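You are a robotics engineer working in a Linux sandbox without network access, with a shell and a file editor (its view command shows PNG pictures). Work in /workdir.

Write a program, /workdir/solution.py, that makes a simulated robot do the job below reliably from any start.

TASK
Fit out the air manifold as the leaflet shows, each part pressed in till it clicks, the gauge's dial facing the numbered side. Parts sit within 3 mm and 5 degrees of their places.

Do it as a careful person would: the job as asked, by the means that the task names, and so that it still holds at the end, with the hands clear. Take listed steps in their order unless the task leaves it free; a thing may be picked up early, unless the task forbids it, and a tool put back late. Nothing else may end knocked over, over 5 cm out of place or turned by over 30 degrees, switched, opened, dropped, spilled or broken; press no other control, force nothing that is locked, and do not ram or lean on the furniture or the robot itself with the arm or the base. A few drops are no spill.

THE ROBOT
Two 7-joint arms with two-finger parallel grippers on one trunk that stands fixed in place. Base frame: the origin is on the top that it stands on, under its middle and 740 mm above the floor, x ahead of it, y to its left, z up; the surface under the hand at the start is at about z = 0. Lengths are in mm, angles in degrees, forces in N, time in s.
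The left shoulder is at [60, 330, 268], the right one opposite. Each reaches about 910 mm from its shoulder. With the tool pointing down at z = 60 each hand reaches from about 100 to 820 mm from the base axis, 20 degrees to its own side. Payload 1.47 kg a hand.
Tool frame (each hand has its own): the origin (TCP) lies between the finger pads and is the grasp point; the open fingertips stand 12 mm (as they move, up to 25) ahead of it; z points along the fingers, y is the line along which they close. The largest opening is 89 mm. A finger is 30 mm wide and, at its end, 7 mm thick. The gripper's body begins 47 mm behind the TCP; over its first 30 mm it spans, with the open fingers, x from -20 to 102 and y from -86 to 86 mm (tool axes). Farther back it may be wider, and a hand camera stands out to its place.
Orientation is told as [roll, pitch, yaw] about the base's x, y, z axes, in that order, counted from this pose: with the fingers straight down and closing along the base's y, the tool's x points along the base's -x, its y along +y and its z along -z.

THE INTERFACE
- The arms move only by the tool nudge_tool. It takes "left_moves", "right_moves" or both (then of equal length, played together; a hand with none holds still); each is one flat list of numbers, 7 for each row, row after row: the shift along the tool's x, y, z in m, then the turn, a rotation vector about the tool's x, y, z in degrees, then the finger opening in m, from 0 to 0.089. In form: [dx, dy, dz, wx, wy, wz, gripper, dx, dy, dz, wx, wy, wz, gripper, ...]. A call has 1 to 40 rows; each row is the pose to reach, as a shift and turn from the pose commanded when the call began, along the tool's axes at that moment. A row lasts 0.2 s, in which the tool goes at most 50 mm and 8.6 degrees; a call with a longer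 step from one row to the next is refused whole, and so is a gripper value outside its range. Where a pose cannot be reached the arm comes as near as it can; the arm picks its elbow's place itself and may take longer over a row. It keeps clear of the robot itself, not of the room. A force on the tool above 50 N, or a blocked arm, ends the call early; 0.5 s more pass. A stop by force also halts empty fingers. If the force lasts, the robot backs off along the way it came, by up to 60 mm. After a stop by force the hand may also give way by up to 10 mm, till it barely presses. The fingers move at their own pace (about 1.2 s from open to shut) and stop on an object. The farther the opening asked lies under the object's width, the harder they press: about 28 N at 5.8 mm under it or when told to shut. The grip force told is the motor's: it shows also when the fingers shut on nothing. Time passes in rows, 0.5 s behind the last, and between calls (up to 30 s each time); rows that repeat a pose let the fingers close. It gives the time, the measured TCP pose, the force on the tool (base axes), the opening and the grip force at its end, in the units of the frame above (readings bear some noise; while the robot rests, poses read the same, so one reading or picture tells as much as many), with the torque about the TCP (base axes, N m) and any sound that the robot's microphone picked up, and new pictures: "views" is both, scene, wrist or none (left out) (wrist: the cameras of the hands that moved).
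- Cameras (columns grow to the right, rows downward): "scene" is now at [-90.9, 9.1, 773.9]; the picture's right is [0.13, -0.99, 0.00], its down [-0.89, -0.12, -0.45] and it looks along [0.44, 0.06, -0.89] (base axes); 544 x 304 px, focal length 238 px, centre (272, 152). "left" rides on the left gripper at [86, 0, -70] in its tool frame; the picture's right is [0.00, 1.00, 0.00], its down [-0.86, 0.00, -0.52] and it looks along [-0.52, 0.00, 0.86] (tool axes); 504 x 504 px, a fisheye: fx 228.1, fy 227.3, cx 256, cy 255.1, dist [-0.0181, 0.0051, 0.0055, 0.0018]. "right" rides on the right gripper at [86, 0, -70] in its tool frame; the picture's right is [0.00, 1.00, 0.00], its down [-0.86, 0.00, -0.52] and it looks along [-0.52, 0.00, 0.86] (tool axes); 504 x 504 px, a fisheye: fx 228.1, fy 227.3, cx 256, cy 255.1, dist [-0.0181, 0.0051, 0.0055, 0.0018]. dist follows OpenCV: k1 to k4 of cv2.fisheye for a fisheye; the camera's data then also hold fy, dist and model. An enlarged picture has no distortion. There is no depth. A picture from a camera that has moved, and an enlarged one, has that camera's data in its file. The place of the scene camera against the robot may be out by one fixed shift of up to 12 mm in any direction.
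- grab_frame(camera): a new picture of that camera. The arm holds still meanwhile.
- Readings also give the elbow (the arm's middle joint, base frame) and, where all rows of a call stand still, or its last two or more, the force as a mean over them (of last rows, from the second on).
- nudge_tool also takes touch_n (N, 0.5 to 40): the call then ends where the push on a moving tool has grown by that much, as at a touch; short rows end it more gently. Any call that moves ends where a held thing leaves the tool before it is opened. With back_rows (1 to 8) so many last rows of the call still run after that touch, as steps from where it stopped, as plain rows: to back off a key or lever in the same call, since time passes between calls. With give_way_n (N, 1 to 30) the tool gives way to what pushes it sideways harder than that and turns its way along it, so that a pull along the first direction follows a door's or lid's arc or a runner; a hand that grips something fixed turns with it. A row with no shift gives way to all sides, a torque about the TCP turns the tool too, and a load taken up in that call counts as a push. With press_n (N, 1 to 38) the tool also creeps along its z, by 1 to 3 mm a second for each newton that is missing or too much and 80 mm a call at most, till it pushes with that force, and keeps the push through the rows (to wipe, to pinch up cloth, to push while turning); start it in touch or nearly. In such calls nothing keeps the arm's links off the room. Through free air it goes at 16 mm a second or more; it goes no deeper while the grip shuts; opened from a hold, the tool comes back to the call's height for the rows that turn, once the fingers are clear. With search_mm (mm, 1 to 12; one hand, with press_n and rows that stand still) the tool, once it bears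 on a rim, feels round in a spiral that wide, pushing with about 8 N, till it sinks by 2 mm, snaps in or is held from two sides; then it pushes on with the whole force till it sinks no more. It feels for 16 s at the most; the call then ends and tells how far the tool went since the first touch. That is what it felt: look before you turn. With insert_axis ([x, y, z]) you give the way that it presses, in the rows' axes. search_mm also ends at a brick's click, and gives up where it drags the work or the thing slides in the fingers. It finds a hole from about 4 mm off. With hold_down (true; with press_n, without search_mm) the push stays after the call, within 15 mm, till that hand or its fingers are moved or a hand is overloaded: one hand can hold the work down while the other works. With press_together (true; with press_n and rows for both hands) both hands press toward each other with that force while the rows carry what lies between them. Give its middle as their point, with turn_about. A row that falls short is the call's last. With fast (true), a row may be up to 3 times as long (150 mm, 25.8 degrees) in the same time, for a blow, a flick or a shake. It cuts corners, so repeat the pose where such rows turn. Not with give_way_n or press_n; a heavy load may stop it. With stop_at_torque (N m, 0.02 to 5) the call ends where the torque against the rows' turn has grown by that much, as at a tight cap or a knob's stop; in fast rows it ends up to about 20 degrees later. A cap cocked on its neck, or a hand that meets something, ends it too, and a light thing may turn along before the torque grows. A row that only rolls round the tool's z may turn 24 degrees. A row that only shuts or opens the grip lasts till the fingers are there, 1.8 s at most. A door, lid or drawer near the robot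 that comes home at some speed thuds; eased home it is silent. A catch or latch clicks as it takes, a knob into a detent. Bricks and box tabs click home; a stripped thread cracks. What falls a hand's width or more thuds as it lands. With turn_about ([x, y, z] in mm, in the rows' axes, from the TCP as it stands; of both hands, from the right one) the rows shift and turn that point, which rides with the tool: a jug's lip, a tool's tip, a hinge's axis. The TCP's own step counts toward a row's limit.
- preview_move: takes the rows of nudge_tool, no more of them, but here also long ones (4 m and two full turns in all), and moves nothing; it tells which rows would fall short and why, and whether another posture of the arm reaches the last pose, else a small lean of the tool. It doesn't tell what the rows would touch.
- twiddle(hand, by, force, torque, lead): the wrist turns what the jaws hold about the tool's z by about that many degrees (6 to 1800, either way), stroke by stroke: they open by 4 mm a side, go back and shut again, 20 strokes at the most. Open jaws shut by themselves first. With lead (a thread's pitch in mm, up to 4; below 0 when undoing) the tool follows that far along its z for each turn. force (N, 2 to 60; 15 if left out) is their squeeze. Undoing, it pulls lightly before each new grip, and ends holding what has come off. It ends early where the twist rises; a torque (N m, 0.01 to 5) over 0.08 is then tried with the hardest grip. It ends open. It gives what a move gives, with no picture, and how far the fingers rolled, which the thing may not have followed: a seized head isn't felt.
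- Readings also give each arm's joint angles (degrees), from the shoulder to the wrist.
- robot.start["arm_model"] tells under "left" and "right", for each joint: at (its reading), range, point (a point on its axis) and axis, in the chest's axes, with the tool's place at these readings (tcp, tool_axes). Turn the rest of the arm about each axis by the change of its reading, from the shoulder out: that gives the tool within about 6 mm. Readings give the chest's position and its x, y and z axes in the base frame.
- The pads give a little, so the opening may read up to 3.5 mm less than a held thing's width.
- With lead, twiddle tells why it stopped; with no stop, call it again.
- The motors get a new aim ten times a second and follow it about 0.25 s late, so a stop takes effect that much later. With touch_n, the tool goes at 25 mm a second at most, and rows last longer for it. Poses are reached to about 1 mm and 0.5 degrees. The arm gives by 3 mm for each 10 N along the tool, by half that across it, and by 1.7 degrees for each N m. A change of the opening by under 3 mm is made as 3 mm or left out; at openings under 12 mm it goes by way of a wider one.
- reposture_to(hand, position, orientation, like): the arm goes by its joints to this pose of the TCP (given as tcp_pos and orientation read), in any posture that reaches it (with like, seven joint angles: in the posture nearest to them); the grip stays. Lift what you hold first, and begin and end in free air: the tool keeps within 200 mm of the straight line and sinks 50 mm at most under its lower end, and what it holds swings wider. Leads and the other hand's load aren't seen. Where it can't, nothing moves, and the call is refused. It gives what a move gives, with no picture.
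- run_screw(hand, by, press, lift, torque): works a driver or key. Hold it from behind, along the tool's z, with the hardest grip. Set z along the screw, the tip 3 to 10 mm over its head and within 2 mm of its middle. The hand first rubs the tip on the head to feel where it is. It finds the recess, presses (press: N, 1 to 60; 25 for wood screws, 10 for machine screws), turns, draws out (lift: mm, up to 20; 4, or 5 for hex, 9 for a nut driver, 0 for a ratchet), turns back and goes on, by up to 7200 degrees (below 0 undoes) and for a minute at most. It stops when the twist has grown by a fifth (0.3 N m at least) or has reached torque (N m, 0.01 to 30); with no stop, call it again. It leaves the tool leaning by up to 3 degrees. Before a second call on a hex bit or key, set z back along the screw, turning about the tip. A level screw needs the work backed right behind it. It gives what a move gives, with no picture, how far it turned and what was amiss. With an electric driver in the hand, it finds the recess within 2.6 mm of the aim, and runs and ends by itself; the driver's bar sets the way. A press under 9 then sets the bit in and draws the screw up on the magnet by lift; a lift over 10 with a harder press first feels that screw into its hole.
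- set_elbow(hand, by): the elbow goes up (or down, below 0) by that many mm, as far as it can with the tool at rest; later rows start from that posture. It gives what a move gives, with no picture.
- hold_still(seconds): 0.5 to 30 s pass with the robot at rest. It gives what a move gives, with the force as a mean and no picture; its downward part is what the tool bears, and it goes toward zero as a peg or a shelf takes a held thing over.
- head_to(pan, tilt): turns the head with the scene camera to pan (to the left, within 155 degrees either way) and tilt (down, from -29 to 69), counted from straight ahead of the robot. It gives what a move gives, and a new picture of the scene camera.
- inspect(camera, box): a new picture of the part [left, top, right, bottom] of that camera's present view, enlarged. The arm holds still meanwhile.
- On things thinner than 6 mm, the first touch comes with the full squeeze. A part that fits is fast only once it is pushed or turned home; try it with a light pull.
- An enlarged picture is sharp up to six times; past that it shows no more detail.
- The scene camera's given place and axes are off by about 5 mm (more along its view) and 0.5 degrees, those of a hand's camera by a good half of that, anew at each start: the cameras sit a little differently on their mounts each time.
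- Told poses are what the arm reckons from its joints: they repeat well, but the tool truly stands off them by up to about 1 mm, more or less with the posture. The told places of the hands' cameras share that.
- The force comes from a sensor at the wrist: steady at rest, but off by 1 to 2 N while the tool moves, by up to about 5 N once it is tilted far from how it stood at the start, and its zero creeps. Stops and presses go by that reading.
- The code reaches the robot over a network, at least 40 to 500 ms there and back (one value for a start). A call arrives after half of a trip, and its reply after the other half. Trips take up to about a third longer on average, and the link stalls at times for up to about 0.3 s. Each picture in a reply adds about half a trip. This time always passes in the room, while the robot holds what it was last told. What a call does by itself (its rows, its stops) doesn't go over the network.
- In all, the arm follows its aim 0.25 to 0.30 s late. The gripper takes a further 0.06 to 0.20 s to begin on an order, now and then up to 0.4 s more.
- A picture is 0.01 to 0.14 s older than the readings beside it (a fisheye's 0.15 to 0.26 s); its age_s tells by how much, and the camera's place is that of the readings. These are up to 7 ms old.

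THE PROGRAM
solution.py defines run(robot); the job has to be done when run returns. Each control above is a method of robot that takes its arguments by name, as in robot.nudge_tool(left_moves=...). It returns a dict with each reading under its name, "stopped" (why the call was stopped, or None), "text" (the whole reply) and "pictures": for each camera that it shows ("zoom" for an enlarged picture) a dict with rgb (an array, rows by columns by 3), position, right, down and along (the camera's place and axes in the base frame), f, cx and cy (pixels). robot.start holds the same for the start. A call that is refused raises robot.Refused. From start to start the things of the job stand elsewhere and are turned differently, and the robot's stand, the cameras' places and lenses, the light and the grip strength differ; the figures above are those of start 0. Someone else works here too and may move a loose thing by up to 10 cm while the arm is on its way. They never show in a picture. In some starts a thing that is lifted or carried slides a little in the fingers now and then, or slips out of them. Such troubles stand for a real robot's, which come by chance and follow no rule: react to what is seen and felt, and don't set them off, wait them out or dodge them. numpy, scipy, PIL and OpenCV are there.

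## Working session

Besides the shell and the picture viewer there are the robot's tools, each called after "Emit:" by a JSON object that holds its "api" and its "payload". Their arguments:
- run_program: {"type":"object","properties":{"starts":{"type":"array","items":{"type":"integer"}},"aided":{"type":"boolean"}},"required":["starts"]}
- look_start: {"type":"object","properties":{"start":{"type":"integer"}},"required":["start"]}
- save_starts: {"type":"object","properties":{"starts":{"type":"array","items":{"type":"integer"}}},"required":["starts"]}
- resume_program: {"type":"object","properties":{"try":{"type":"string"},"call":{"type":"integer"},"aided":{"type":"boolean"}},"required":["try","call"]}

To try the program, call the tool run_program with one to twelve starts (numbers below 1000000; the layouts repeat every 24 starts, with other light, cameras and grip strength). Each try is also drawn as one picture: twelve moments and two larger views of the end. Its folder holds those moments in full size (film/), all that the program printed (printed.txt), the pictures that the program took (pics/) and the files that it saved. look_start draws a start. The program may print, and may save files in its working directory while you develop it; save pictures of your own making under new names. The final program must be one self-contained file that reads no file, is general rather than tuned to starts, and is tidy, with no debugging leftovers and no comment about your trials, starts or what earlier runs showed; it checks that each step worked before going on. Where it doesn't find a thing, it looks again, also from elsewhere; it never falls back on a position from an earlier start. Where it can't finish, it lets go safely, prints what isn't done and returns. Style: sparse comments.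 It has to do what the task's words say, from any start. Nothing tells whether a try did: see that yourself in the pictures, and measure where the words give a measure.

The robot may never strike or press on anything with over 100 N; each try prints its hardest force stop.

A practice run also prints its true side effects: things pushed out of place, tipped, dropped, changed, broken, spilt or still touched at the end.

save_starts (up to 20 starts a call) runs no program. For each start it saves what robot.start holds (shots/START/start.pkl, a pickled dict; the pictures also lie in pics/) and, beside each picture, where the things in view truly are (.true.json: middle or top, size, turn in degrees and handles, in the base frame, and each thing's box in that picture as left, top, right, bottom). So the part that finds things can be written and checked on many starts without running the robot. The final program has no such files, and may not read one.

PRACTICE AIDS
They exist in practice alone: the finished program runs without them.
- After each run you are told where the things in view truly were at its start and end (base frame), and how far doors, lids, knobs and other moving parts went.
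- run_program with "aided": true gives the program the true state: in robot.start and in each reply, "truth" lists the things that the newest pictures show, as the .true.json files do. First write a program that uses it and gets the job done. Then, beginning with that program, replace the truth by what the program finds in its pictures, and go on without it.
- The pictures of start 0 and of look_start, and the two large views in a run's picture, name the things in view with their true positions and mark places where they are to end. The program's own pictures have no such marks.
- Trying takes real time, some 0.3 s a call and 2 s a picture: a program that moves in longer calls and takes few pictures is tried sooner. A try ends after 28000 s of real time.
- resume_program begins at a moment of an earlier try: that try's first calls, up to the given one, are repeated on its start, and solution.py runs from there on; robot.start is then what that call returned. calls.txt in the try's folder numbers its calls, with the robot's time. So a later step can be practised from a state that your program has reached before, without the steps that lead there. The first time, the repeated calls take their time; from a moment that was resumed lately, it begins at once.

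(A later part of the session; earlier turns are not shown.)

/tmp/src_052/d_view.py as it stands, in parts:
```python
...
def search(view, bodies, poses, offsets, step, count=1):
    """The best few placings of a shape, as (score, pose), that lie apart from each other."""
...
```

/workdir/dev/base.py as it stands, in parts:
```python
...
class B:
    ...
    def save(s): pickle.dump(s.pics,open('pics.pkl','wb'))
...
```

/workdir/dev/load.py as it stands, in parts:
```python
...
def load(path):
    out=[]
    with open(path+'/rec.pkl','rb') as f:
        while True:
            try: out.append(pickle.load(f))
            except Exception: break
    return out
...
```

```bash
cd /workdir; wc -l solution.py; cat src/f_job.py
```

```text
2269 solution.py


# ---------------------------------------------------------------- the job

def lifted(hand, T, opening=None):
    """The pose from which the hand comes straight to this one: from above, or at a slant beside the robot's body."""
    room, rises = hand.room, np.arange(0, 140, 7.0)[:, None]
    spheres = carried(T[None], hand.tool_spheres(opening, 2))
    body = room.trunk + room.keep_out
    away = unit(min((T[:3, 3] * (1, 1, 0) - (*foot[:2], 0) for foot in (np.zeros(2), hand.arm.shoulder,
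                                                                         hand.partner.arm.shoulder)), key=norm))
    closing = unit(T[:3, 1] * (1, 1, 0))
    away -= 0.75 * closing * (away @ closing)
    for slant in (0, 0.25, 0.5, 0.8, 1.1):
        path = spheres + np.c_[rises * (EZ + slant * away), 0 * rises][:, None]
        gaps = box_gap(path, body)
        if (gaps > np.minimum(gaps[0] - 1 + rises[:, 0] / 3, 14)).all():
            break
    free = box_gap(path[3:], [box for box in room.boxes() if box not in body]) > 18
    return shifted(T, path[3 + free.argmax() if free.any() else -1, 0, :3] - spheres[0, 0, :3])


def viewpoints(room, point, distance, leans, tilts=(15, 0, 31)):
    """Tool poses, with costs, that put the camera at this distance from a point, above it or leaning aside."""
    poses, costs = [], []
    for lean, towards in [(lean, towards) for lean in leans for towards in range(0, 360, 60 if lean else 360)]:
        aside = turn(heading(towards) * lean)
        eye = point + distance * aside[:, 2]
        if box_gap(chain(10, 25, eye, point + 30 * EZ)[None], room.trunk)[0] > 0:
            for yaw in range(0, 360, 60 if lean else 30):
                for tilt in tilts[:1] if lean else tilts:
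                    R = aside @ tool_down(yaw, tilt)
                    poses.append(pose(eye - R @ CAMERA[:3, 3], R))
                    costs.append(lean / 3 + abs(tilt - tilts[0]) / 12)
    return np.array(poses).reshape(-1, 4, 4), np.array(costs)


class Job:
    def __init__(self, robot):
        self.robot, self.room = robot, Room()
        self.hands = [Hand(robot, name, self.room) for name in HANDS]
        self.hands[0].partner, self.hands[1].partner = self.hands[::-1]
        arms = [hand.arm for hand in self.hands]
        self.room.trunk, self.room.keep_out = trunk_boxes(arms), keep_out_boxes(arms)
        self.busy = None
        self.placed = False  # whether the present part stands in its port, yet to be pressed
        self.jammed = False  # whether pressing it has failed
        self.block_checked = False
        self.reaches = {}
        self.bad_holds = []  # the hand, and the present part's axis in it, whenever that led nowhere
        self.rounds = 0

    def use(self, hand):
        hand.partner.park()
        self.busy = hand

    def visit(self, point, poses, costs, hands=None):
        """Brings one of the hands to one of the poses."""
        nearest = sorted(self.hands, key=lambda h: norm((h.arm.shoulder - point)[:2]) - 100 * (h is self.busy))
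        for hand in hands or nearest:
            clear = box_gap(carried(poses, hand.tool_spheres()), self.room.boxes()) > 15 if len(poses) else []
            if np.isfinite(hand.prospect(poses[clear][:, None], costs[clear])):
                with excused():
                    self.use(hand)
                    hand.go(poses[clear][:, None], costs[clear])
                    return hand
        raise Trouble("no hand can look at that place")

    # Getting to know the room

    def bound_sides(self, work, free):
        """Takes the room to be free for so many mm on each side of the work, and where the arms began."""
        middles = [hand.side * (max(hand.span, hand.side * work + free) + 500) for hand in self.hands]
        self.room.walls = [slab(pose((0, y, 0)), 2000, 500, 0, 2000) for y in middles]
        for hand in self.hands:
            hand.choose_rests()

    def prepare(self):
        first = View(self.robot.start["pictures"]["scene"])
        self.bound_sides(first.on_level(first.centre, 0)[1], 750)
        self.find_block(self.calibrate)
        self.bound_sides(self.room.middle, 850)
        self.measure_cards()
        self.survey()

    def wide_views(self):
        """Yields views of the whole table: the head's first, then the hands' from high up."""
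        for pan, tilt in ((0, 62), (25, 55), (-25, 55)):
            for hand in self.hands:
                hand.park()
            view = View(hand.call("head_to", pan=pan, tilt=tilt)["pictures"]["scene"])
            if pan:
                hand.call("head_to", pan=0, tilt=62)
            yield view
        for place in np.array([(300, y, 0.0) for y in (150, 450, -150)]):
            with excused():
                hand = self.visit(place, *viewpoints(self.room, place, 440, (0, 15), (15,)))
                yield hand.mask(hand.look(place, 300))

    def find_block(self, measure):
        for view in self.wide_views():
            for _, rough in block_places(view)[:2]:
                with excused():
                    return measure(rough)
        raise Trouble("the manifold block is nowhere to be seen")

    def calibrate(self, rough):
        """Each hand turns about its own axis over the block, which shows how its camera sits."""
        sightings, top = [], apply(rough, BLOCK_TOP * EZ)
        for hand in sorted(self.hands, key=lambda h: -norm(h.arm.shoulder - top)):
            ways, costs = [], []
            for lean in (0, 20, 35):
                aside = turn(np.cross(EZ, unit((hand.arm.shoulder - top) * (1, 1, 0))) * lean)
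                for first in range(0, 360, 45):
                    sweep = [(200, yaw) for yaw in range(0, 181, 30)] + [(170, 180), (140, 180)]
                    sweep += [(110, yaw) for yaw in range(180, -1, -30)]
                    ways.append([pose(top + far * aside[:, 2], aside @ tool_down(first + yaw)) for far, yaw in sweep])
                    costs.append(lean / 10)
            self.use(hand)
            tints = []
            for T in ways[hand.go(ways, costs)][::3]:
                hand.slide(T)
                view = hand.mask(hand.look(top, 115))
                seen, score = fit_block(view, rough, 12 if sightings else 35)
                log("calib", hand.name, round(score, 2))  #DEV
                if score > 0.45 and (not sightings or seen[:3, 0] @ rough[:3, 0] > 0):
                    sightings.append((hand.name, hand.T, view, seen))
                    rough = flat(seen)
                elif not sightings:
                    raise Trouble("that is not the block")
                tints.append(view.tint)
            hand.tint = np.median(tints, 0)
        corrections, self.room.block = calibrate(sightings)
        log("calib", self.room.block[:3, 3], yaw_of(self.room.block[:3, 0]))  #DEV
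        for hand in self.hands:
            hand.correction = corrections.get(hand.name, hand.correction)
        self.room.middle = self.room.block[1, 3]

    def measure_block(self, rough):
        top = apply(rough, BLOCK_TOP * EZ)
        self.room.block = rough
        hand = self.visit(top, *viewpoints(self.room, top, 300, (0, 15), (15,)))
        view = hand.mask(hand.look(top, 125))
        seen, score = max((fit_block(view, rough @ pose(R=turn(EZ * flip)), 30, self.room.block_bodies())
                           for flip in (0, 180)), key=lambda f: f[1])
        log("block again", seen[:3, 3], yaw_of(seen[:3, 0]), round(score, 2))  #DEV
        if score < 0.45:
            raise Trouble("that is not the block")
        self.room.block = flat(seen)

    def measure_cards(self):
        """Measures the leaflets behind the work from pairs of pictures, so that the hands can go near them."""
        points = []
        for y in self.room.middle + np.array([330, 0, -330]):
            target = np.array([480, y, 0])
            turns = [turn(EY * -20) @ tool_down(yaw, 15) for yaw in (135, 225, 45, -45, 160, 200, 20, -20)]
            poses = np.array([pose(target - R @ (CAMERA[:3, 3] + 490 * SIGHT), R) for R in turns])
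            hand = self.visit(target, poses, np.array([0, 0, 0, 0, 4, 4, 4, 4]))
            views = [hand.mask(hand.look(target, 380))]
            hand.slide(hand.aim @ pose((0, 55 * np.sign(-hand.aim[0, 1]), 0)))
            views.append(hand.mask(hand.look(target, 380)))
            points.append(stereo(*views))
        cards = standing_cards(np.vstack(points))
        log("cards", [(b.T[:3, 3].round(), b.half[0].round()) for b in cards])  #DEV
        if cards:
            self.room.cards = cards + [slab(pose((1115, 0, 0)), 500, 2000, 0, 280)]
            self.room.cards += unmeasured_cards(self.room.middle + 2520) + unmeasured_cards(self.room.middle - 2520)

    def survey(self, wanted=None, near=None):
        """Looks over the table from above, from other places each time, till a wanted part newly shows."""
        if self.rounds > 60:
            raise Trouble("the table has been searched often enough")
        room, offset = self.room, ((0, 0), (-60, 110), (45, -110))[self.rounds % 3]
        self.rounds += 1
        places = [np.array([x + offset[0], room.middle + y + offset[1], 0.0])
                  for x, y in ((390, 240), (140, 240), (140, 0), (390, 0), (390, -240), (140, -240))]
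        if near is not None:
            places = [near * (1, 1, 0)] + sorted(places, key=lambda p: norm(p - near))
        by_block = near is not None and wanted is not GAUGE and room.off_block(near) < 80
        for place in places:
            try:
                hand = self.visit(place, *viewpoints(room, place, 420, (0, 15), (15,)))
            except Trouble:
                continue
            view = hand.mask(hand.look(place, 185))
            found = [part for kind in ([wanted] if wanted else KINDS)
                     for part in room.find(view, kind, place, 210, 2.0, FALLEN if wanted else RESTING)]
            if by_block and place is places[0] and not room.news(found):
                found += room.find_on_block(view, wanted, place, 210, 2.0)
            shown = room.news(found)
            room.loose = distinct(room.loose + found)
            room.note_clutter(view, place, 170)
            if not wanted:
                room.first_views.append(view)
            elif shown:
                break
        if not wanted:
            room.note_boards()
            room.note_kit()
        log("survey", [(p.kind.name[:5], *p.middle()[:2].round(), round(p.score, 2)) for p in room.loose if p.score > 0.3 and wanted in (None, p.kind)])  #DEV

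    # Picking up

    def inserts(self, hand, number):
        """Whether the hand reaches a port from straight above."""
        port = self.room.port(number, 130)
        key = (hand.name, *np.round(port[:2, 3] / 15))
        if key not in self.reaches:
            ways = [[pose(port[:3, 3] + z * EZ, axes(-EZ, side * port[:3, 0])) for z in (40, -65)] for side in (1, -1)]
            self.reaches[key] = hand.prospect(ways, [0, 0]) < 14
        return self.reaches[key]

    def distrust(self, hand, axis):
        """The extra cost of a hold that is like one of the last two that failed."""
        return 5 * sum(other is hand and angle(held, axis) < 30 for other, held in self.bad_holds[-2:])

    def grasp_ways(self, hand, part, number, seen):
        useful = {"head": self.inserts(hand, number), "stem": self.inserts(hand.partner, number), "move": False}
        families = [end_grasps(part) if abs(part.T[2, 2]) > 0.75 else side_grasps(part)]
        if seen and part.kind is not GAUGE:
            families.append(tight_grasps(part))
        grasps = []
        for family in families:
            family = [g._replace(cost=g.cost + self.distrust(hand, part.T[:3, 2] @ g.T[:3, :3])) if useful[g.use]
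                      else g._replace(cost=g.cost + 14, use="move") for g in free_grasps(family, part, self.room, seen)]
            family.sort(key=lambda g: g.cost)
            grasps += family[:50] + family[50::max(1, len(family) // 60)]
        return grasps, [[lifted(hand, g.T, g.opening), g.T] for g in grasps]

    def grasp_cost(self, hand, part, number, seen):
        grasps, ways = self.grasp_ways(hand, part, number, seen)
        return hand.prospect(ways, [g.cost for g in grasps]) + 8 * part.balked.count(hand.name)

    def look_closely(self, hand, part, leans):
        """Returns a near view of a part's place, and the parts of its own or a like kind in it, the best first."""
        room, place = self.room, part.middle()
        poses, costs = viewpoints(room, place, 225, leans)
        if part.kind is GAUGE and abs(part.T[2, 1]) < 0.5:
            poses, costs = viewpoints(room, place, 225, (38,))
            costs += 30 * (1 - np.abs(unit((apply(poses, CAMERA[:3, 3][None])[:, 0] - place)[:, :2]) @ part.T[:2, 1]))
        view = self.visit(place, poses, costs, [hand, hand.partner]).look(place, 58)
        rivals = [kind for kind in (LARGE, SMALL) if part.kind in (LARGE, SMALL)] or [part.kind]
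        if part.on_block:
            return view, distinct([p for kind in rivals for p in room.find_on_block(view, kind, place, 35, 1.2)])
        found = []
        for half, effort in ((30, RESTING), (55, FALLEN), (30, LEANING)):
            found = distinct(found + [p for kind in rivals for p in room.find(view, kind, place, half, 1.2, effort)])
            log("examine", part.kind.name, [(p.kind.name[:5], p.middle(), round(p.coarse, 2), round(p.fine, 2), round(angle(p.T[:3, 2], EZ))) for p in found[:2]], true(part.kind, found[0].middle() if found else place))  #DEV
            if any(p.kind is part.kind and p.score > p.kind.sure + 0.06 for p in found):
                break
        return view, found

    def examine(self, hand, part):
        """Looks closely at a part, from aside too if glare leaves doubt; returns the view, and the part as it lies."""
        room, place, slanted = self.room, part.middle(), self.room.misses(part) % 2
        view, found = self.look_closely(hand, part, (25, 35) if slanted else (0, 12, 24))
        if found and not slanted and 0.22 < found[0].score < part.kind.sure + 0.06:
            with excused():
                other = self.look_closely(self.busy, part, (25, 35))
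                if other[1] and other[1][0].score > found[0].score:
                    view, found = other
        room.loose.remove(part)
        found = [p for p in found if p.plausible()]
        mine = [p for p in found if p.kind is part.kind]
        room.loose = distinct([p for p in room.loose if all(norm(p.middle() - f.middle()) > 10 for f in found)] + found)
        if not mine or mine[0] not in room.loose:
            room.note_clutter(view, place, 55)
            room.missed.append(part)
            text = f"the {part.kind.name} is not where it was seen"
            raise Lost(text, place) if part.score > part.kind.sure else Trouble(text)
        if abs(mine[0].T[2, 2]) > 0.75:
            mine[0].T = close_fit([view], part.kind, [mine[0].T], (1, 1, 0.1, 1, 1, 1)).T
        mine[0].spoiled, mine[0].balked, mine[0].doubts = part.spoiled, part.balked, part.doubts
< truncated lines 275-413 >
...s, risks = [], []
        for roll in (0, 180) if kind is GAUGE else (0, 90, 180, 270):
            R = axes(-held[:3, 2], across) @ turn(EZ * roll)
            target = pose(apply(held, EZ * kind.hold) - tip_depth(kind.width) * R[:, 2], R)
            way = np.array([target @ pose((0, 0, kind.hold - kind.length - 30)), target])
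            spheres = carried(way, taker.tool_spheres(opening))
            gap = min(sphere_gap(spheres, carried(T[None], PALM)).min(), box_gap(spheres, self.room.boxes()).min(),
                      sphere_gap(spheres[:, :len(PALM)], carried(T[None], finger_spheres(giver.width + 13))).min())
            if gap > 8:
                ways.append(way)
                risks.append(max(0, 30 - gap) / 3 + 3 * (roll % 180 > 0))
        return ways, risks

    def bare_spots(self, hand):
        """Yields, spot by spot, ways to set the held part down as it was taken up, and their costs."""
        room, kind = self.room, hand.load.kind
        held = hand.load.taken @ hand.load.T[:3, :3]

        def upward(rest):
            return rest[2, :3] if kind is GAUGE else unit(held[2] * (1, 1, 0)) * norm(rest[2, :2]) + rest[2, 2] * EZ

        rest = max(kind.rests[:-1] + kind.upsets + [pose()], key=lambda T: upward(T) @ held[2])
        level = swing(held @ upward(rest), EZ) @ held
        level = pose(apply(rest, kind.middle)[2] * EZ - level @ kind.middle, level)
        spots = grid(190, 420, 12) + (270, room.middle / 2, 0)
        turns = np.array([pose(R=turn(EZ * yaw)) @ level for yaw in range(0, 360, 30)])
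        outline = apply(turns, np.linspace(0, kind.length, 5)[:, None] * EZ)
        space = room.elbow_room(spots[:, None, None] + outline).min(2) - kind.solids[-1][0]
        costs = np.maximum(0, 28 - space) + (norm(spots - (280, 0, 0)) / 40)[:, None] + np.where(space < 10, np.inf, 0)
        for _ in range(14):
            index = costs.min(1).argmin()
            options = np.flatnonzero(costs[index] < min(costs[index].min() + 6, np.inf))
            tools = shifted(pose(), spots[index]) @ turns[options] @ inverse(hand.load.T)
            good = box_gap(carried(tools, hand.tool_spheres()), room.things()) > 8 if len(tools) else []
            ways, own = [[lifted(hand, T), T] for T in tools[good]], costs[index, options[good]]
            costs[norm(spots - spots[index]) < 40] = np.inf
            if hand.prospect(ways, own - own.min(initial=99)) < 14:
                yield ways, own

    def put_down(self, hand, number=None):
        """Sets the held part on a bare spot, if it can where it is easy to take up in the way that its port needs."""
        self.use(hand)
        self.look_in_hand(hand)
        load, chosen = hand.load, None
        for ways, costs in self.bare_spots(hand):
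            there, hand.load = Part(load.kind, ways[0][1] @ load.T), None
            handy = not number or min(self.grasp_cost(h, there, number, False) for h in self.hands) < 14
            hand.load = load
            if handy or not chosen:
                chosen = ways, costs
            if handy:
                break
        if not chosen:
            raise Trouble(f"there is no bare spot for the {load.kind.name}")
        low = chosen[0][hand.go(*chosen)][1]
        hand.slide(shifted(low, 22 * EZ))
        short = hand.feel(shifted(low, -4 * EZ), 3)
        log("put", load.kind.name, low[:3, 3], round(short - 4, 1))  #DEV
        if short > 12:
            self.room.mark_clutter(apply(hand.T, load.middle()), 30)
            raise Trouble(f"the spot for the {load.kind.name} is not bare")
        self.room.loose.append(Part(load.kind, hand.T @ load.T))
        hand.let_go()
        hand.withdraw(lifted(hand, hand.aim))

    # Fitting

    def look_at_port(self, hand, number):
        """Finds the block again from where the hand is; False if it is not where it was."""
        room = self.room
        view = hand.mask(hand.look(room.port(number, BLOCK_TOP + 8)[:3, 3], 52))
        if hand.load:
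            view.usable[view.outline(apply(hand.T @ hand.load.T, hand.load.kind.skin))] = 0
        bodies, centre = room.block_bodies(), np.array([PORTS[number - 1], 0, BLOCK_TOP])
        tries = [room.block] + [T for _, T in search(view, bodies, [room.block], grid(6, 6, 1.2), 1.2, 2)]
        T, score = max((refine([view], bodies, T, np.diag([2, 2, 1, 0.2, 0.2, 0.5]), 1.5, centre) for T in tries),
                       key=lambda f: f[1])
        log("port", number, apply(T, centre) - apply(room.block, centre), round(yaw_of(T[:3, 0]) - yaw_of(room.block[:3, 0]), 2), round(score, 2))  #DEV
        if score > 0.3:
            room.block = shifted(flat(T), (apply(T, centre) - apply(flat(T), centre)) * (1, 1, 0))
        return score > 0.3

    def insertion(self, hand, number, height, yaw):
        """The tool's pose that stands the held part in a port, the fingers turned by `yaw` from across the block."""
        port = self.room.port(number, height)
        if hand.load.kind is GAUGE:
            return port @ inverse(hand.load.T)
        R = swing(hand.load.T[:3, 2], -EZ)
        return port @ pose(R=turn(EZ * yaw) @ DOWN @ R) @ pose(-hand.load.T[:3, 3])

    def feel_rim(self, hand, number, yaw, view):
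        """Touches the port's rim with the part's foot: one picture alone leaves its distance in doubt."""
        part, kind = hand.load, hand.load.kind
        rim = self.insertion(hand, number, kind.mouth, yaw) @ pose((0, 5, 0))
        hand.slide(shifted(rim, 27 * EZ))
        short = hand.feel(shifted(rim, -9 * EZ), 3, 3.0)
        log("   rim", round(short - 9, 1))  #DEV
        if short < 1:
            raise Trouble(f"the {kind.name} is not held as it seemed")
        if short > 15.5:
            raise Lost(f"something is in the way at port {number}", rim[:3, 3])
        touched, up = hand.T, hand.T[2, :3]
        hand.move(shifted(touched, 6 * EZ))

        def resting(T, way=up):
            return shifted(T, way / (way @ up) * (kind.mouth - apply(touched @ T, kind.skin)[:, 2].min()))

        part.T = resting(part.T, view.eye - part.middle())
        part.T = held_pose(view, part, hand.width, grid(14, 1.8, 0.6) @ axes(up, EX).T, resting, 0.1, up)

    def insert(self, hand, number):
        """Sets the held part into its port, deep enough to stand by itself."""
        kind = hand.load.kind
        self.use(hand)
        yaws = [0] if kind is GAUGE else [flip + turned for turned in (0, 15, -15, 30, -30) for flip in (0, 180)]
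        lows = [self.insertion(hand, number, kind.seat + 3, yaw) for yaw in yaws]
        ways = [[lifted(hand, T), T] for T in lows]
        yaw = yaws[hand.go(ways, [abs((yaw + 90) % 180 - 90) / 8 for yaw in yaws])]
        for _ in range(3):
            if not self.look_at_port(hand, number) and not self.block_checked:
                raise Moved("the block is not where it was")
            self.block_checked = False
            view = self.look_in_hand(hand)
            if angle(hand.load.T[:3, 2], -EZ) > 22 or abs(hand.load.middle()[0]) > 14:
                raise Trouble(f"the {kind.name} has slid too far in the fingers")
            self.feel_rim(hand, number, yaw, view)
            mouth = self.insertion(hand, number, kind.mouth, yaw)
            fingertips = apply(mouth, finger_spheres(hand.width)[:, :3])[:, 2].min()
            depth = min(kind.mouth - kind.seat - 2.5, fingertips - kind.mouth - 1)
            if depth < 3:
                raise Trouble(f"the {kind.name} sits too deep in the fingers")
            hand.slide(shifted(mouth, 6 * EZ))
            hand.feel(shifted(mouth, 2 * EZ), 4, 2)
            short = hand.feel(shifted(mouth, -depth * EZ), 8, 2)
            log("   insert", round(depth - short, 1), "of", round(depth, 1), (hand.T - mouth)[:3, 3] @ mouth[:3, :3])  #DEV
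            upright = True
            if short > min(1.5, depth / 4):
                hand.seek(9, 3.5)
                self.look_in_hand(hand)
                upright = hand.clicked or angle((hand.T @ hand.load.T)[:3, 2], EZ) < 8
                log("   TILT", round(angle((hand.T @ hand.load.T)[:3, 2], EZ), 1), hand.clicked)  #DEV
                log("   sought", (hand.T - mouth)[:3, 3] @ mouth[:3, :3])  #DEV
            if upright and mouth[2, 3] - hand.T[2, 3] > 0.72 * depth:
                self.placed = True
                if kind is GAUGE:
                    hand.clicked = False
                    hand.press(32)
                hand.let_go(3)
                return hand.slide(shifted(hand.T, EZ * (kind.length - kind.hold + 12)))
            hand.slide(shifted(hand.T, (mouth[2, 3] - hand.T[2, 3] + 8) * EZ))
            hand.withdraw()
        raise Trouble(f"the {kind.name} does not go into port {number}")

    def go_over(self, part, number):
        """Brings a hand over a part that is found standing in its port."""
        port = self.room.port(number, part.kind.seat + part.kind.length + 70)
        poses = np.array([pose(port[:3, 3], axes(-EZ, side * port[:3, 0])) for side in (1, -1)])
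        hand = self.visit(port[:3, 3], poses, np.zeros(2), [hand for hand in self.hands if self.inserts(hand, number)])
        self.room.loose.remove(part)
        self.placed, hand.clicked = True, False

    def press_home(self, hand, kind, number):
        """Presses a part that stands in its port with the shut fingertips, till it clicks."""
        top = self.room.port(number, kind.seat + kind.length)[:3, 3]
        home = pose(top + EZ * tip_depth(0), axes(-EZ, hand.T[:3, 0]))
        hand.grip(0)
        for force, slack in ((35, 0), (38, 0.7), (38, 0.7)):
            hand.slide(shifted(home, EZ * np.clip(hand.T[2, 3] - home[2, 3] - 3, 8, 30)))
            proud = hand.feel(shifted(home, -4 * EZ), 4) - 4
            log("   top", hand.T[:3, 3] - home[:3, 3], hand.force, hand.clicked)  #DEV
            if proud < -3:
                break
            if not (kind is GAUGE and hand.clicked and proud < 1.2):
                proud = hand.press(force if proud < 5 else 12) - home[2, 3]
            log("HOME", kind.name, number, hand.clicked, round(proud, 1), hand.T[:2, 3] - home[:2, 3])  #DEV
            seated = -3 < proud < slack + (1.5 if hand.clicked else 0.5)
            if seated:
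                self.placed = False
                self.room.fitted.append((kind, number))
            hand.move(shifted(hand.T, 10 * EZ))
            if seated:
                return hand.withdraw(lifted(hand, hand.aim))
            if proud > 5:
                break
        self.placed, self.jammed = False, True
        hand.withdraw(shifted(hand.T, 60 * EZ))
        raise Lost(f"the {kind.name} is not home in port {number}", top)

    def candidate(self, kind):
        self.room.loose = [part for part in self.room.loose if not part.on_block or part.doubts + len(part.spoiled) < 3]
        for doubt in (0, 0.04, 0.1, 0.1, 0.2):
            parts = [part for part in self.room.loose if part.kind is kind]
            scores = [part.score - 0.1 * self.room.misses(part) for part in parts]
            scores = [s + (part.on_block and s > 0.31) for part, s in zip(parts, scores)]  # these may block a port
            if parts and max(scores) > max(0.2, kind.sure - doubt):
                return parts[int(np.argmax(scores))]
            self.survey(kind, self.room.block[:3, 3] if doubt == 0.1 else None)
        raise Trouble(f"no {kind.name} is to be found")

    def advance(self, kind, number):
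        """Takes the part one stage nearer to its port."""
        hand = next((hand for hand in self.hands if hand.load), None)
        if self.placed:
            self.press_home(self.busy, kind, number)
        elif hand is None:
            self.pick(self.candidate(kind), number)
        elif hand.load.use == "move":
            self.put_down(hand, number)
        elif hand.load.use == "stem":
            self.hand_over(hand)
        else:
            hand.clicked = self.jammed = False
            self.insert(hand, number)

    def back_off(self):
        for hand in self.hands:
            if not hand.load and hand.refuge is not None and norm(hand.refuge[:3, 3] - hand.T[:3, 3]) > 3:
                hand.let_go(3)
            hand.withdraw()

    def fit(self, kind, number):
        trouble, self.bad_holds, self.jammed, self.room.number = None, [], False, number
        self.room.loose = [part for part in self.room.loose if not part.on_block]
        for _ in range(30):
            try:
                if trouble:
                    self.recover(trouble, kind)
                    trouble = None
                if (kind, number) not in self.room.fitted:
                    self.advance(kind, number)
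                if (kind, number) in self.room.fitted:
                    return
            except FAILURES as raised:
                trouble = raised
                log("TROUBLE", trouble, "" if isinstance(trouble, Trouble) else traceback.format_exc())  #DEV
        raise trouble or Trouble(f"no hold on the {kind.name} would do")

    def recover(self, trouble, kind):
        self.back_off()
        if isinstance(trouble, Moved):
            self.find_block(self.measure_block)
            self.block_checked = True
            return
        if isinstance(trouble, Lost) and kind is GAUGE and not self.jammed and not self.busy.load:
            # From above the dial hides the stem, so only a touch tells whether it has slid into its port.
            self.placed |= norm((trouble.place - self.room.port(self.room.number, 0)[:3, 3])[:2]) < 4
        for hand in self.hands:
            if hand.load and hand.load.use != "move":
                self.bad_holds.append((hand, hand.load.T[:3, 2]))
                hand.load.use = "move"
            if hand.load and isinstance(trouble, Lost):
                self.put_down(hand)
        if isinstance(trouble, Lost) and not self.placed:
            self.survey(kind, trouble.place)

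    def finish(self):
        """Sets down whatever is still held, and moves both hands clear."""
        for hand in self.hands:
            for _ in range(3):
                with suppress(*FAILURES):
                    self.back_off()
                    if hand.load:
                        self.put_down(hand)
                    hand.park()
                    break


def run(robot):
    job = Job(robot)
    robot.job = job  #DEV
    try:
        job.prepare()
        for kind, number in STEPS:
            if STEPS.index((kind, number)) not in ORDER: continue  #DEV
            log("==", kind.name, number, round(time.time() - BEGUN), robot.last["time"], robot.n)  #DEV
            LIMIT[0] = time.time() + 600  #DEV
            job.fit(kind, number)
    except FAILURES as trouble:
        log(traceback.format_exc())  #DEV
        print(f"Stopped: {trouble}.")
    job.finish()
    for kind, number in STEPS:
        if (kind, number) not in job.room.fitted:
            print(f"Not done: the {kind.name} in port {number}.")
```

```bash
cd /workdir; cat runs/05[23]_start*/calls.txt | awk '{$1="";$2="";$3=""; print}' | sort | uniq -c; cat runs/053_start79/pics/845_zoom.json; echo; python3 - <<'E'
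import glob, json, re
for d in sorted(glob.glob('runs/05[23]_start*')):
    out=[]
    for f in sorted(glob.glob(d+'/pics/*.json'), key=lambda f:int(re.search(r'(\d+)_',f.split('/')[-1]).group(1))):
        j=json.load(open(f))
        p=j.get('position')
        n=int(f.split('/')[-1].split('_')[0])
        if p and p[2]>380: out.append(n)
    print(d, len(glob.glob(d+'/pics/*.png')), out)
E
```

```text
     12    head_to
   1503    inspect
   4871    nudge_tool
    558    preview_move
   2380    reposture_to
{"position": [464.9, -30.9, 166.2], "right": [-0.6078, -0.7941, -0.0011], "down": [-0.6815, 0.5208, 0.5141], "along": [-0.4077, 0.3131, -0.8577], "f": 826.6, "cx": 300.2, "cy": 362.4, "age_s": 0.226}
runs/052_start61 123 [0, 7, 55, 57, 60, 62, 71, 73, 79, 82, 86, 89, 92, 102, 644, 646, 648, 650, 653, 655]
runs/052_start63 129 [0, 8, 57, 59, 61, 64, 72, 75, 81, 84, 88, 91, 94, 107, 262, 265, 268, 270, 272]
runs/052_start65 123 [0, 0, 0, 6, 65, 67, 71, 73, 82, 84, 94, 97, 100, 103, 115, 118, 634, 637, 640, 643, 646, 649, 658]
runs/052_start84 116 [0, 0, 6, 53, 56, 59, 62, 71, 73, 79, 82, 85, 88, 102, 105]
runs/052_start86 135 [0, 0, 6, 51, 54, 57, 60, 68, 71, 77, 80, 83, 86, 100, 103, 551, 554, 557, 559, 561, 563]
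runs/052_start88 133 [0, 0, 0, 6, 53, 56, 59, 61, 70, 73, 80, 83, 86, 89, 102, 105, 241, 243, 247, 249, 256, 259, 629, 631, 633, 635, 637, 646, 648]
runs/053_start30 118 [0, 0, 9, 56, 58, 62, 64, 68, 70, 74, 78, 81, 84, 87, 90]
runs/053_start35 126 [0, 0, 6, 59, 61, 65, 67, 69, 72, 75, 78, 81, 84, 87, 90, 237]
runs/053_start66 138 [0, 9, 56, 58, 62, 64, 68, 70, 74, 77, 80, 82, 86, 89, 585, 587, 589, 591, 593, 595, 603, 605, 607, 609, 611, 613, 619, 621, 624, 626, 628]
runs/053_start70 129 [0, 0, 7, 68, 71, 73, 76, 89, 92, 100, 103, 106, 109, 120, 124, 303]
runs/053_start75 138 [0, 0, 7, 65, 67, 71, 74, 84, 86, 96, 99, 102, 105, 117, 120, 142]
runs/053_start79 143 [0, 0, 8, 58, 60, 64, 66, 75, 77, 87, 90, 93, 96, 110, 113, 187, 190, 683, 687, 689, 691, 694, 697, 707, 709, 719, 721, 723, 726]
```

```bash
cd /workdir; python3 - <<'E'
import glob
from PIL import Image, ImageDraw
ev=[('052_start61',644),('052_start63',262),('052_start65',634),('052_start86',551),('052_start88',241),('052_start88',629),('053_start35',237),('053_start66',585),('053_start70',303),('053_start75',142),('053_start79',187),('053_start79',683)]
S=250
for k in range(2):
    W=Image.new('RGB',(7*S,6*S))
    for r,(d,n) in enumerate(ev[6*k:6*k+6]):
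        fs=sorted(glob.glob(f'runs/{d}/pics/*.png'))
        num=lambda f:int(f.split('/')[-1].split('_')[0])
        before=[f for f in fs if num(f)<n][-5:]
        after=[f for f in fs if num(f)>=n][:2]
        for c,f in enumerate(before+after):
            im=Image.open(f).convert('RGB'); im.thumbnail((S,S)); ImageDraw.Draw(im).text((3,3),f'{d[-2:]} {num(f)}',fill=(0,255,0)); W.paste(im,(c*S,r*S))
    W.save(f'/tmp/e{k}.png')
E
```

```text
(no output)
```

View /tmp/e0.png

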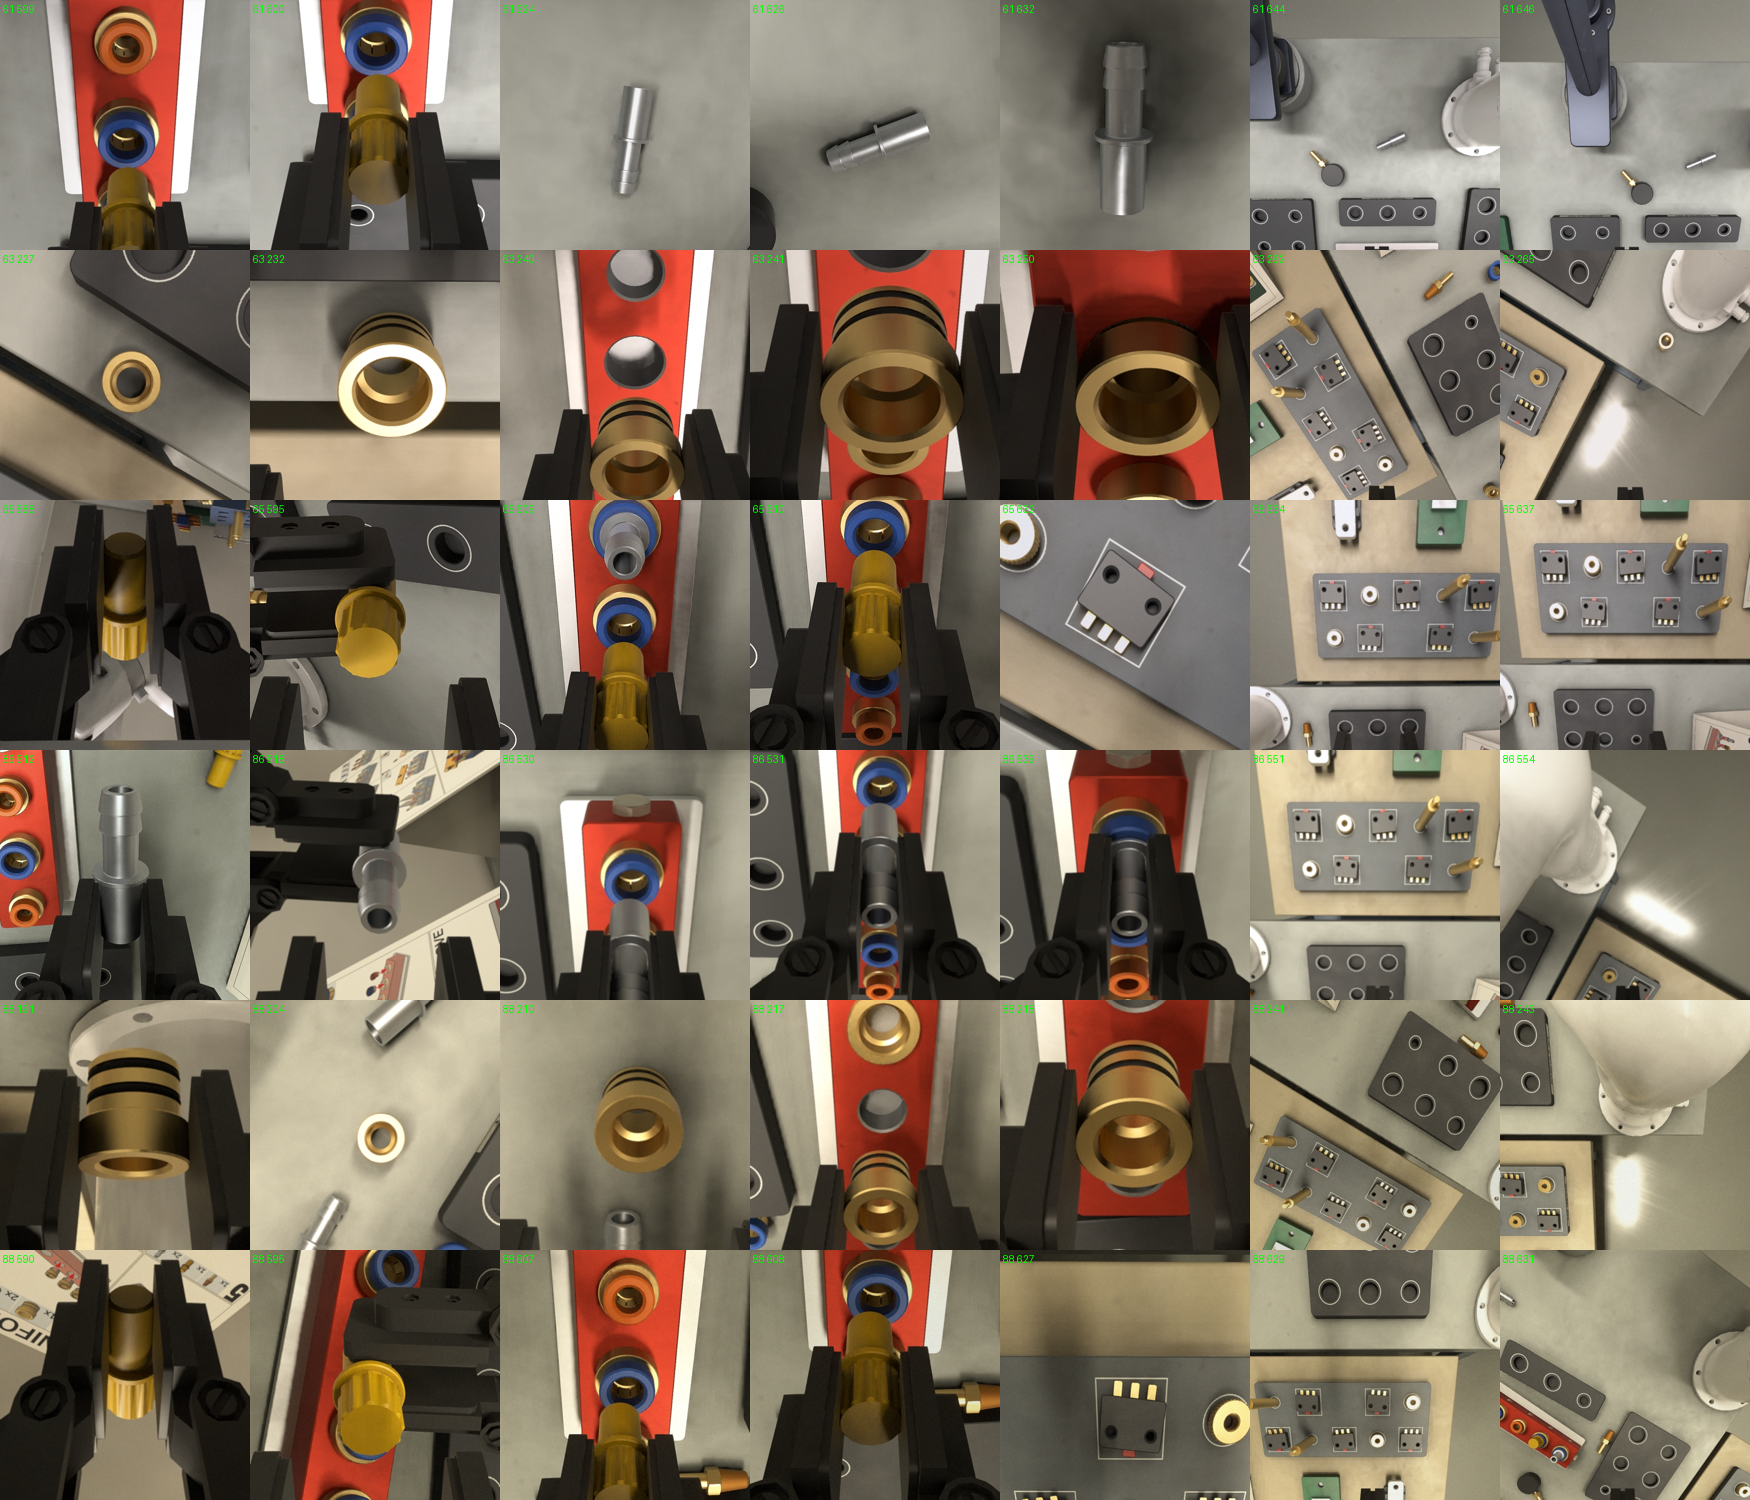

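View /tmp/e1.png

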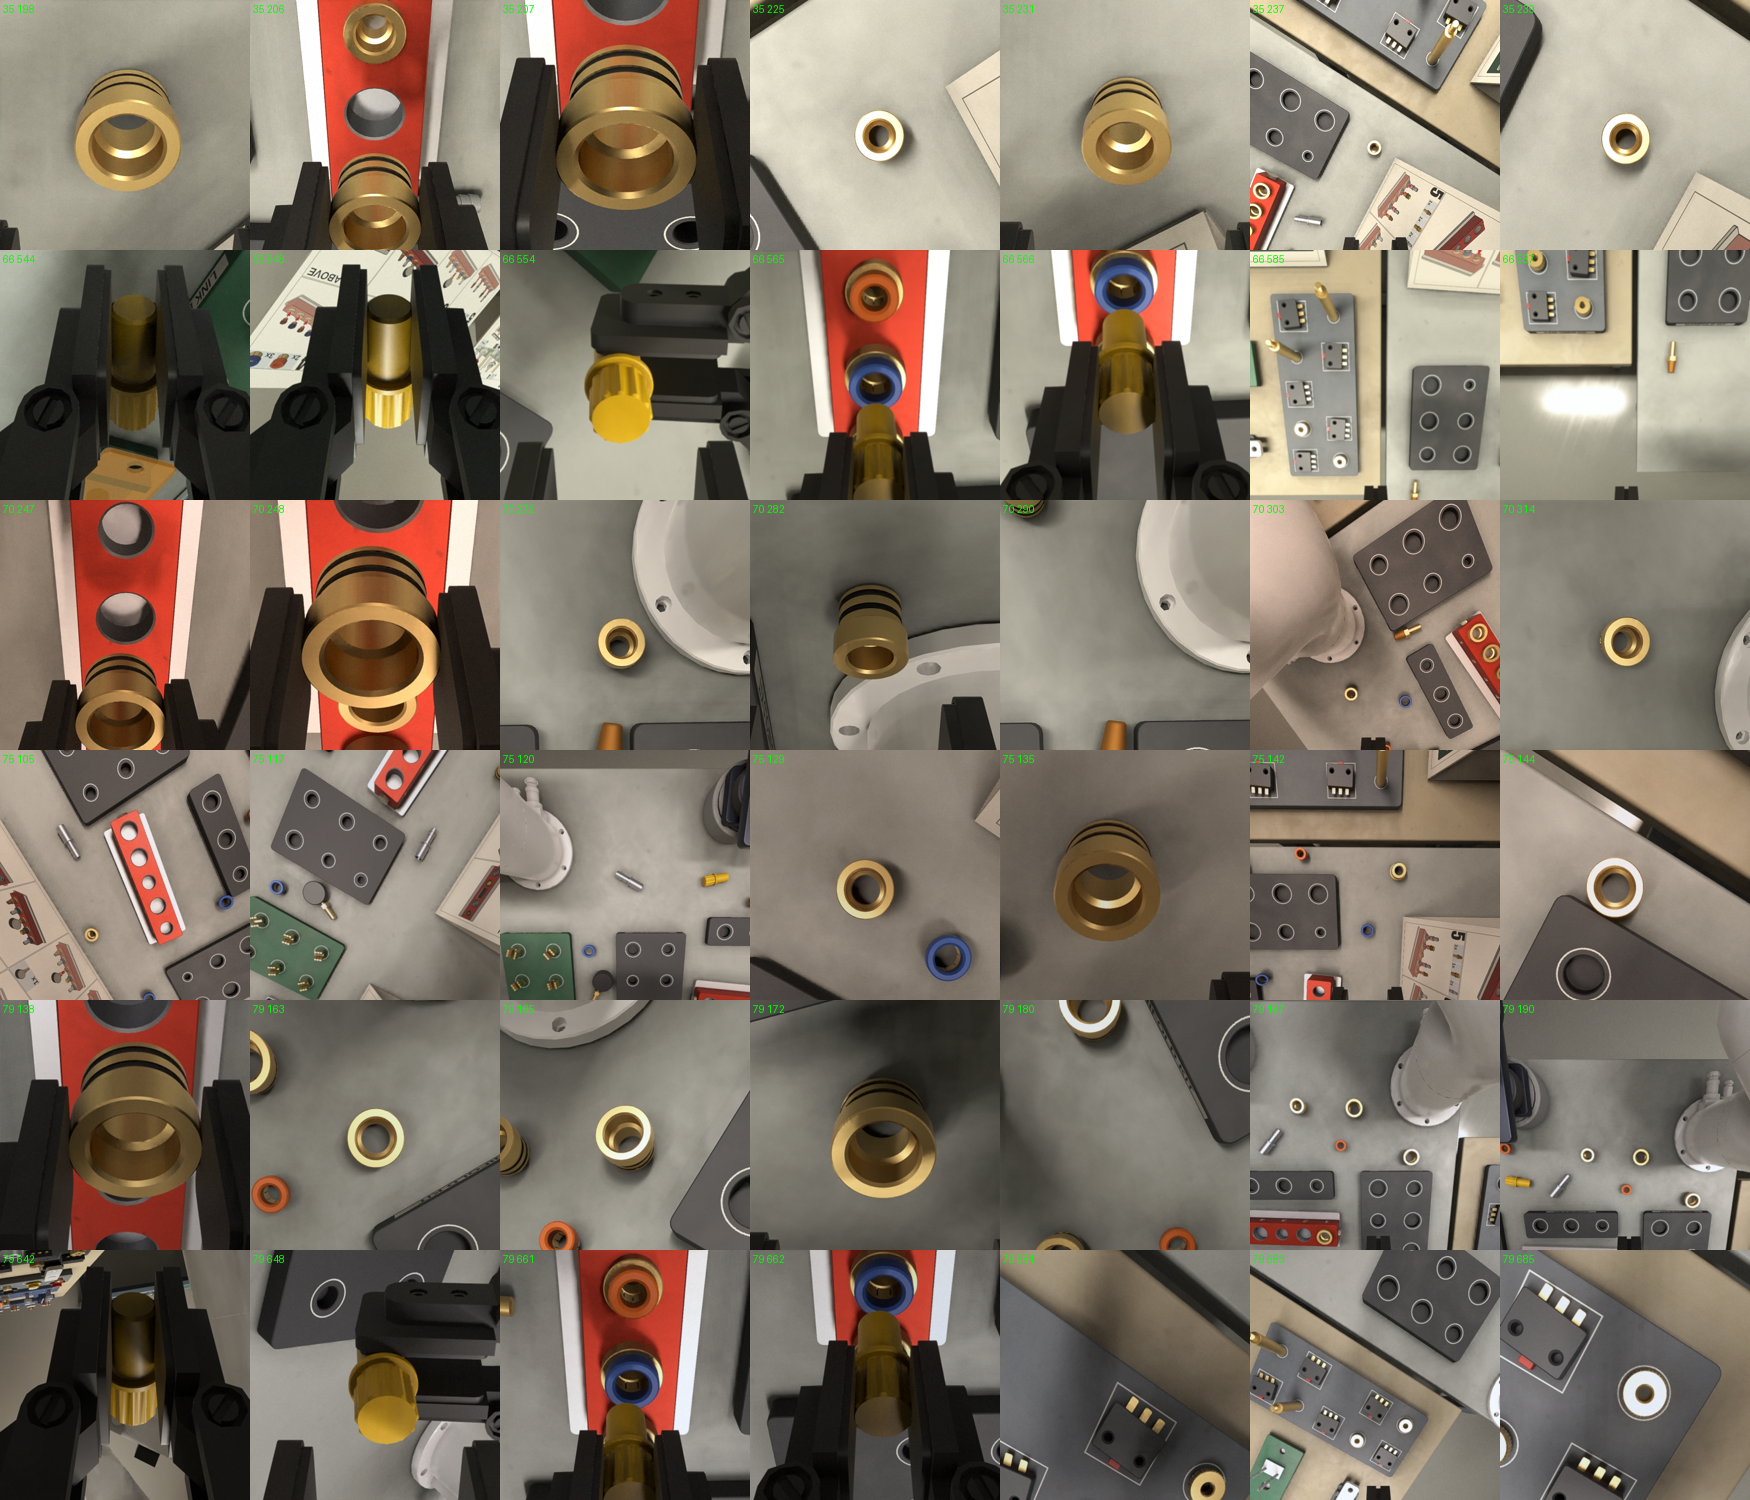

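```bash
cd /workdir; sed -n '/def pick(/,/def hand_over/p' src/f_job.py | head -110; python3 - <<'E'
import glob
for d,n in [('052_start61',632),('053_start35',231),('053_start70',282),('053_start75',135),('053_start79',172)]:
    nums=sorted(int(f.split('/')[-1].split('_')[0]) for f in glob.glob(f'runs/{d}/pics/*_zoom.png'))
    calls=[l.split() for l in open(f'runs/{d}/calls.txt')]
    ins=[i for i,c in enumerate(calls) if c[3]=='inspect']
    k=nums.index(n)
    print(d,len(nums),len(ins),[(c[1],c[3][:5]) for c in calls[ins[k]:ins[k+1]+1]])
E
```

```text
    def pick(self, part, number):
        """Picks a part up with the hand and hold that best suit its port."""
        hand = min(self.hands, key=lambda h: self.grasp_cost(h, part, number, False) - 2 * (h is self.busy))
        above, part = self.examine(hand, part)
        if part.kind is GAUGE and abs(unit(above.eye - part.middle()) @ part.T[:3, 1]) < 0.35:
            above, part = self.examine(hand, part)  # seen edge on, its dial might face either way
        if part.on_block and not self.jammed and self.room.stands_in_port(part):
            return self.go_over(part, number)
        part.T = straightened(part)
        costs = {h: self.grasp_cost(h, part, number, True) - 4 * (h is self.busy) for h in self.hands}
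        hand = min(costs, key=costs.get)
        if not np.isfinite(costs[hand]):
            part.score *= 0.8
            raise Trouble(f"no hand can take the {part.kind.name} where it lies")
        views = [above] * (hand is self.busy)
        self.use(hand)
        grasps, ways = self.grasp_ways(hand, part, number, True)
        hand.grip(grasps[0].opening)
        part.balked.append(hand.name)
        index = hand.go(ways, [g.cost for g in grasps])
        part.balked.pop()
        grasp, before = grasps[index], part.T
        log("grasp", hand.name, grasp.use, round(grasp.cost, 1), grasp.opening, costs[hand].round(1))  #DEV

        hand.grip(grasp.opening)
        view = hand.mask(hand.look(part.middle(), part.kind.length / 2 + 12))
        ray = unit(above.eye - part.middle())
        offsets = np.vstack([grid(2.4, 2.4, 1.2) + z * ray for z in np.arange(-6, 19, 1.2)])
        tries = [T for _, T in search(view, part.kind.bodies, [part.T], offsets, 1.2, 3)]
        again = close_fit(views + [view], part.kind, tries + [part.T], (2, 2, 2, 4, 4, 4))
        if again.lowest() < 0.5:
            again = fit(views + [view], part.kind, [shifted(again.T, -again.lowest() * ray)], (2, 2, 0.1, 1, 1, 2))
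        log("second", again.middle(), again.middle() - part.middle(), round(again.score, 2), round(angle(again.T[:3, 2], EZ), 1), true(part.kind, again.middle()))  #DEV
        across = axes(again.middle() - view.eye, view.T[:3, 0]).T[:2]
        again.T, score = refine([view], part.kind.bodies, again.T, np.hstack([0.5 * across, 0 * across]), 0.8)
        log("   third", round(score, 2), true(part.kind, again.middle()))  #DEV
        if score < 0.33 - 0.06 * part.doubts:
            part.doubts += 1
            raise Trouble(f"the {part.kind.name} has moved")
        part.T = straightened(again)
        turned = turn_vector(part.T[:3, :3] @ before[:3, :3].T)
        planned = apply(before, part.kind.middle)
        change = np.r_[part.middle() - planned, turned if grasp.use == "head" else turned * EZ]
        target = nudged(grasp.T, change, planned)
        tips = apply(target, finger_spheres(grasp.width)[:, :3])[:, 2].min()
        target = shifted(target, EZ * max(0, 2.3 - tips))

        part.spoiled.append(target)
        clear = max(8, apply(part.T, part.kind.skin)[:, 2].max() + 8 - tips, 30 - tips)
        out = (ways[index][0] - grasp.T)[:3, 3]
        hand.slide(shifted(target, out * clear / out[2]))
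        short = hand.feel(target, 5)
        log("   down", short, hand.T[:3, 3] - target[:3, 3], hand.force)  #DEV
        if short > 2.5:
            raise Trouble(f"the fingers met something beside the {part.kind.name}")
        hand.take(part.kind, part.T, grasp.width)
        hand.load.use, hand.load.taken = grasp.use, hand.T[:3, :3]
        self.room.loose.remove(part)
        hand.withdraw(lifted(hand, hand.aim))

    def look_in_hand(self, hand):
        """Finds how the part sits between the fingers now; returns the view, told in the tool frame."""
        part = hand.load
        view = hand.look(apply(hand.T, part.middle()), part.kind.length / 2 + 14, hand.T)
        offsets = np.vstack([grid(12, 12, 1.2)[:, (0, 2, 1)] + aside * EY for aside in (-1.2, 0, 1.2)])
        part.T = held_pose(view, part, hand.width, offsets, lambda T: T, 1.2, hand.T[2, :3])
        log("   ", true(part.kind, apply(hand.T, part.middle())))  #DEV
        return view

    # Changing the hold

    def hand_over(self, giver):
052_start61 119 119 [('982.7', 'inspe'), ('984.7', 'nudge'), ('986.9', 'nudge'), ('988.6', 'nudge'), ('989.9', 'nudge'), ('992.2', 'repos'), ('993.5', 'repos'), ('995.0', 'repos'), ('996.7', 'repos'), ('998.8', 'repos'), ('1000.7', 'repos'), ('1000.7', 'inspe')]
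053_start35 122 122 [('404.2', 'inspe'), ('406.1', 'nudge'), ('407.9', 'nudge'), ('409.7', 'nudge'), ('411.5', 'nudge'), ('413.1', 'repos'), ('413.2', 'inspe')]
053_start70 125 125 [('489.4', 'inspe'), ('491.8', 'nudge'), ('493.9', 'nudge'), ('495.6', 'nudge'), ('497.2', 'nudge'), ('498.9', 'nudge'), ('501.0', 'repos'), ('502.8', 'repos'), ('503.0', 'inspe')]
053_start75 134 134 [('267.9', 'inspe'), ('270.6', 'nudge'), ('272.9', 'nudge'), ('275.1', 'nudge'), ('276.8', 'nudge'), ('278.9', 'repos'), ('279.4', 'inspe')]
053_start79 139 139 [('308.0', 'inspe'), ('310.1', 'nudge'), ('312.0', 'nudge'), ('313.6', 'nudge'), ('315.1', 'nudge'), ('316.6', 'nudge'), ('319.4', 'repos'), ('319.4', 'inspe')]
```

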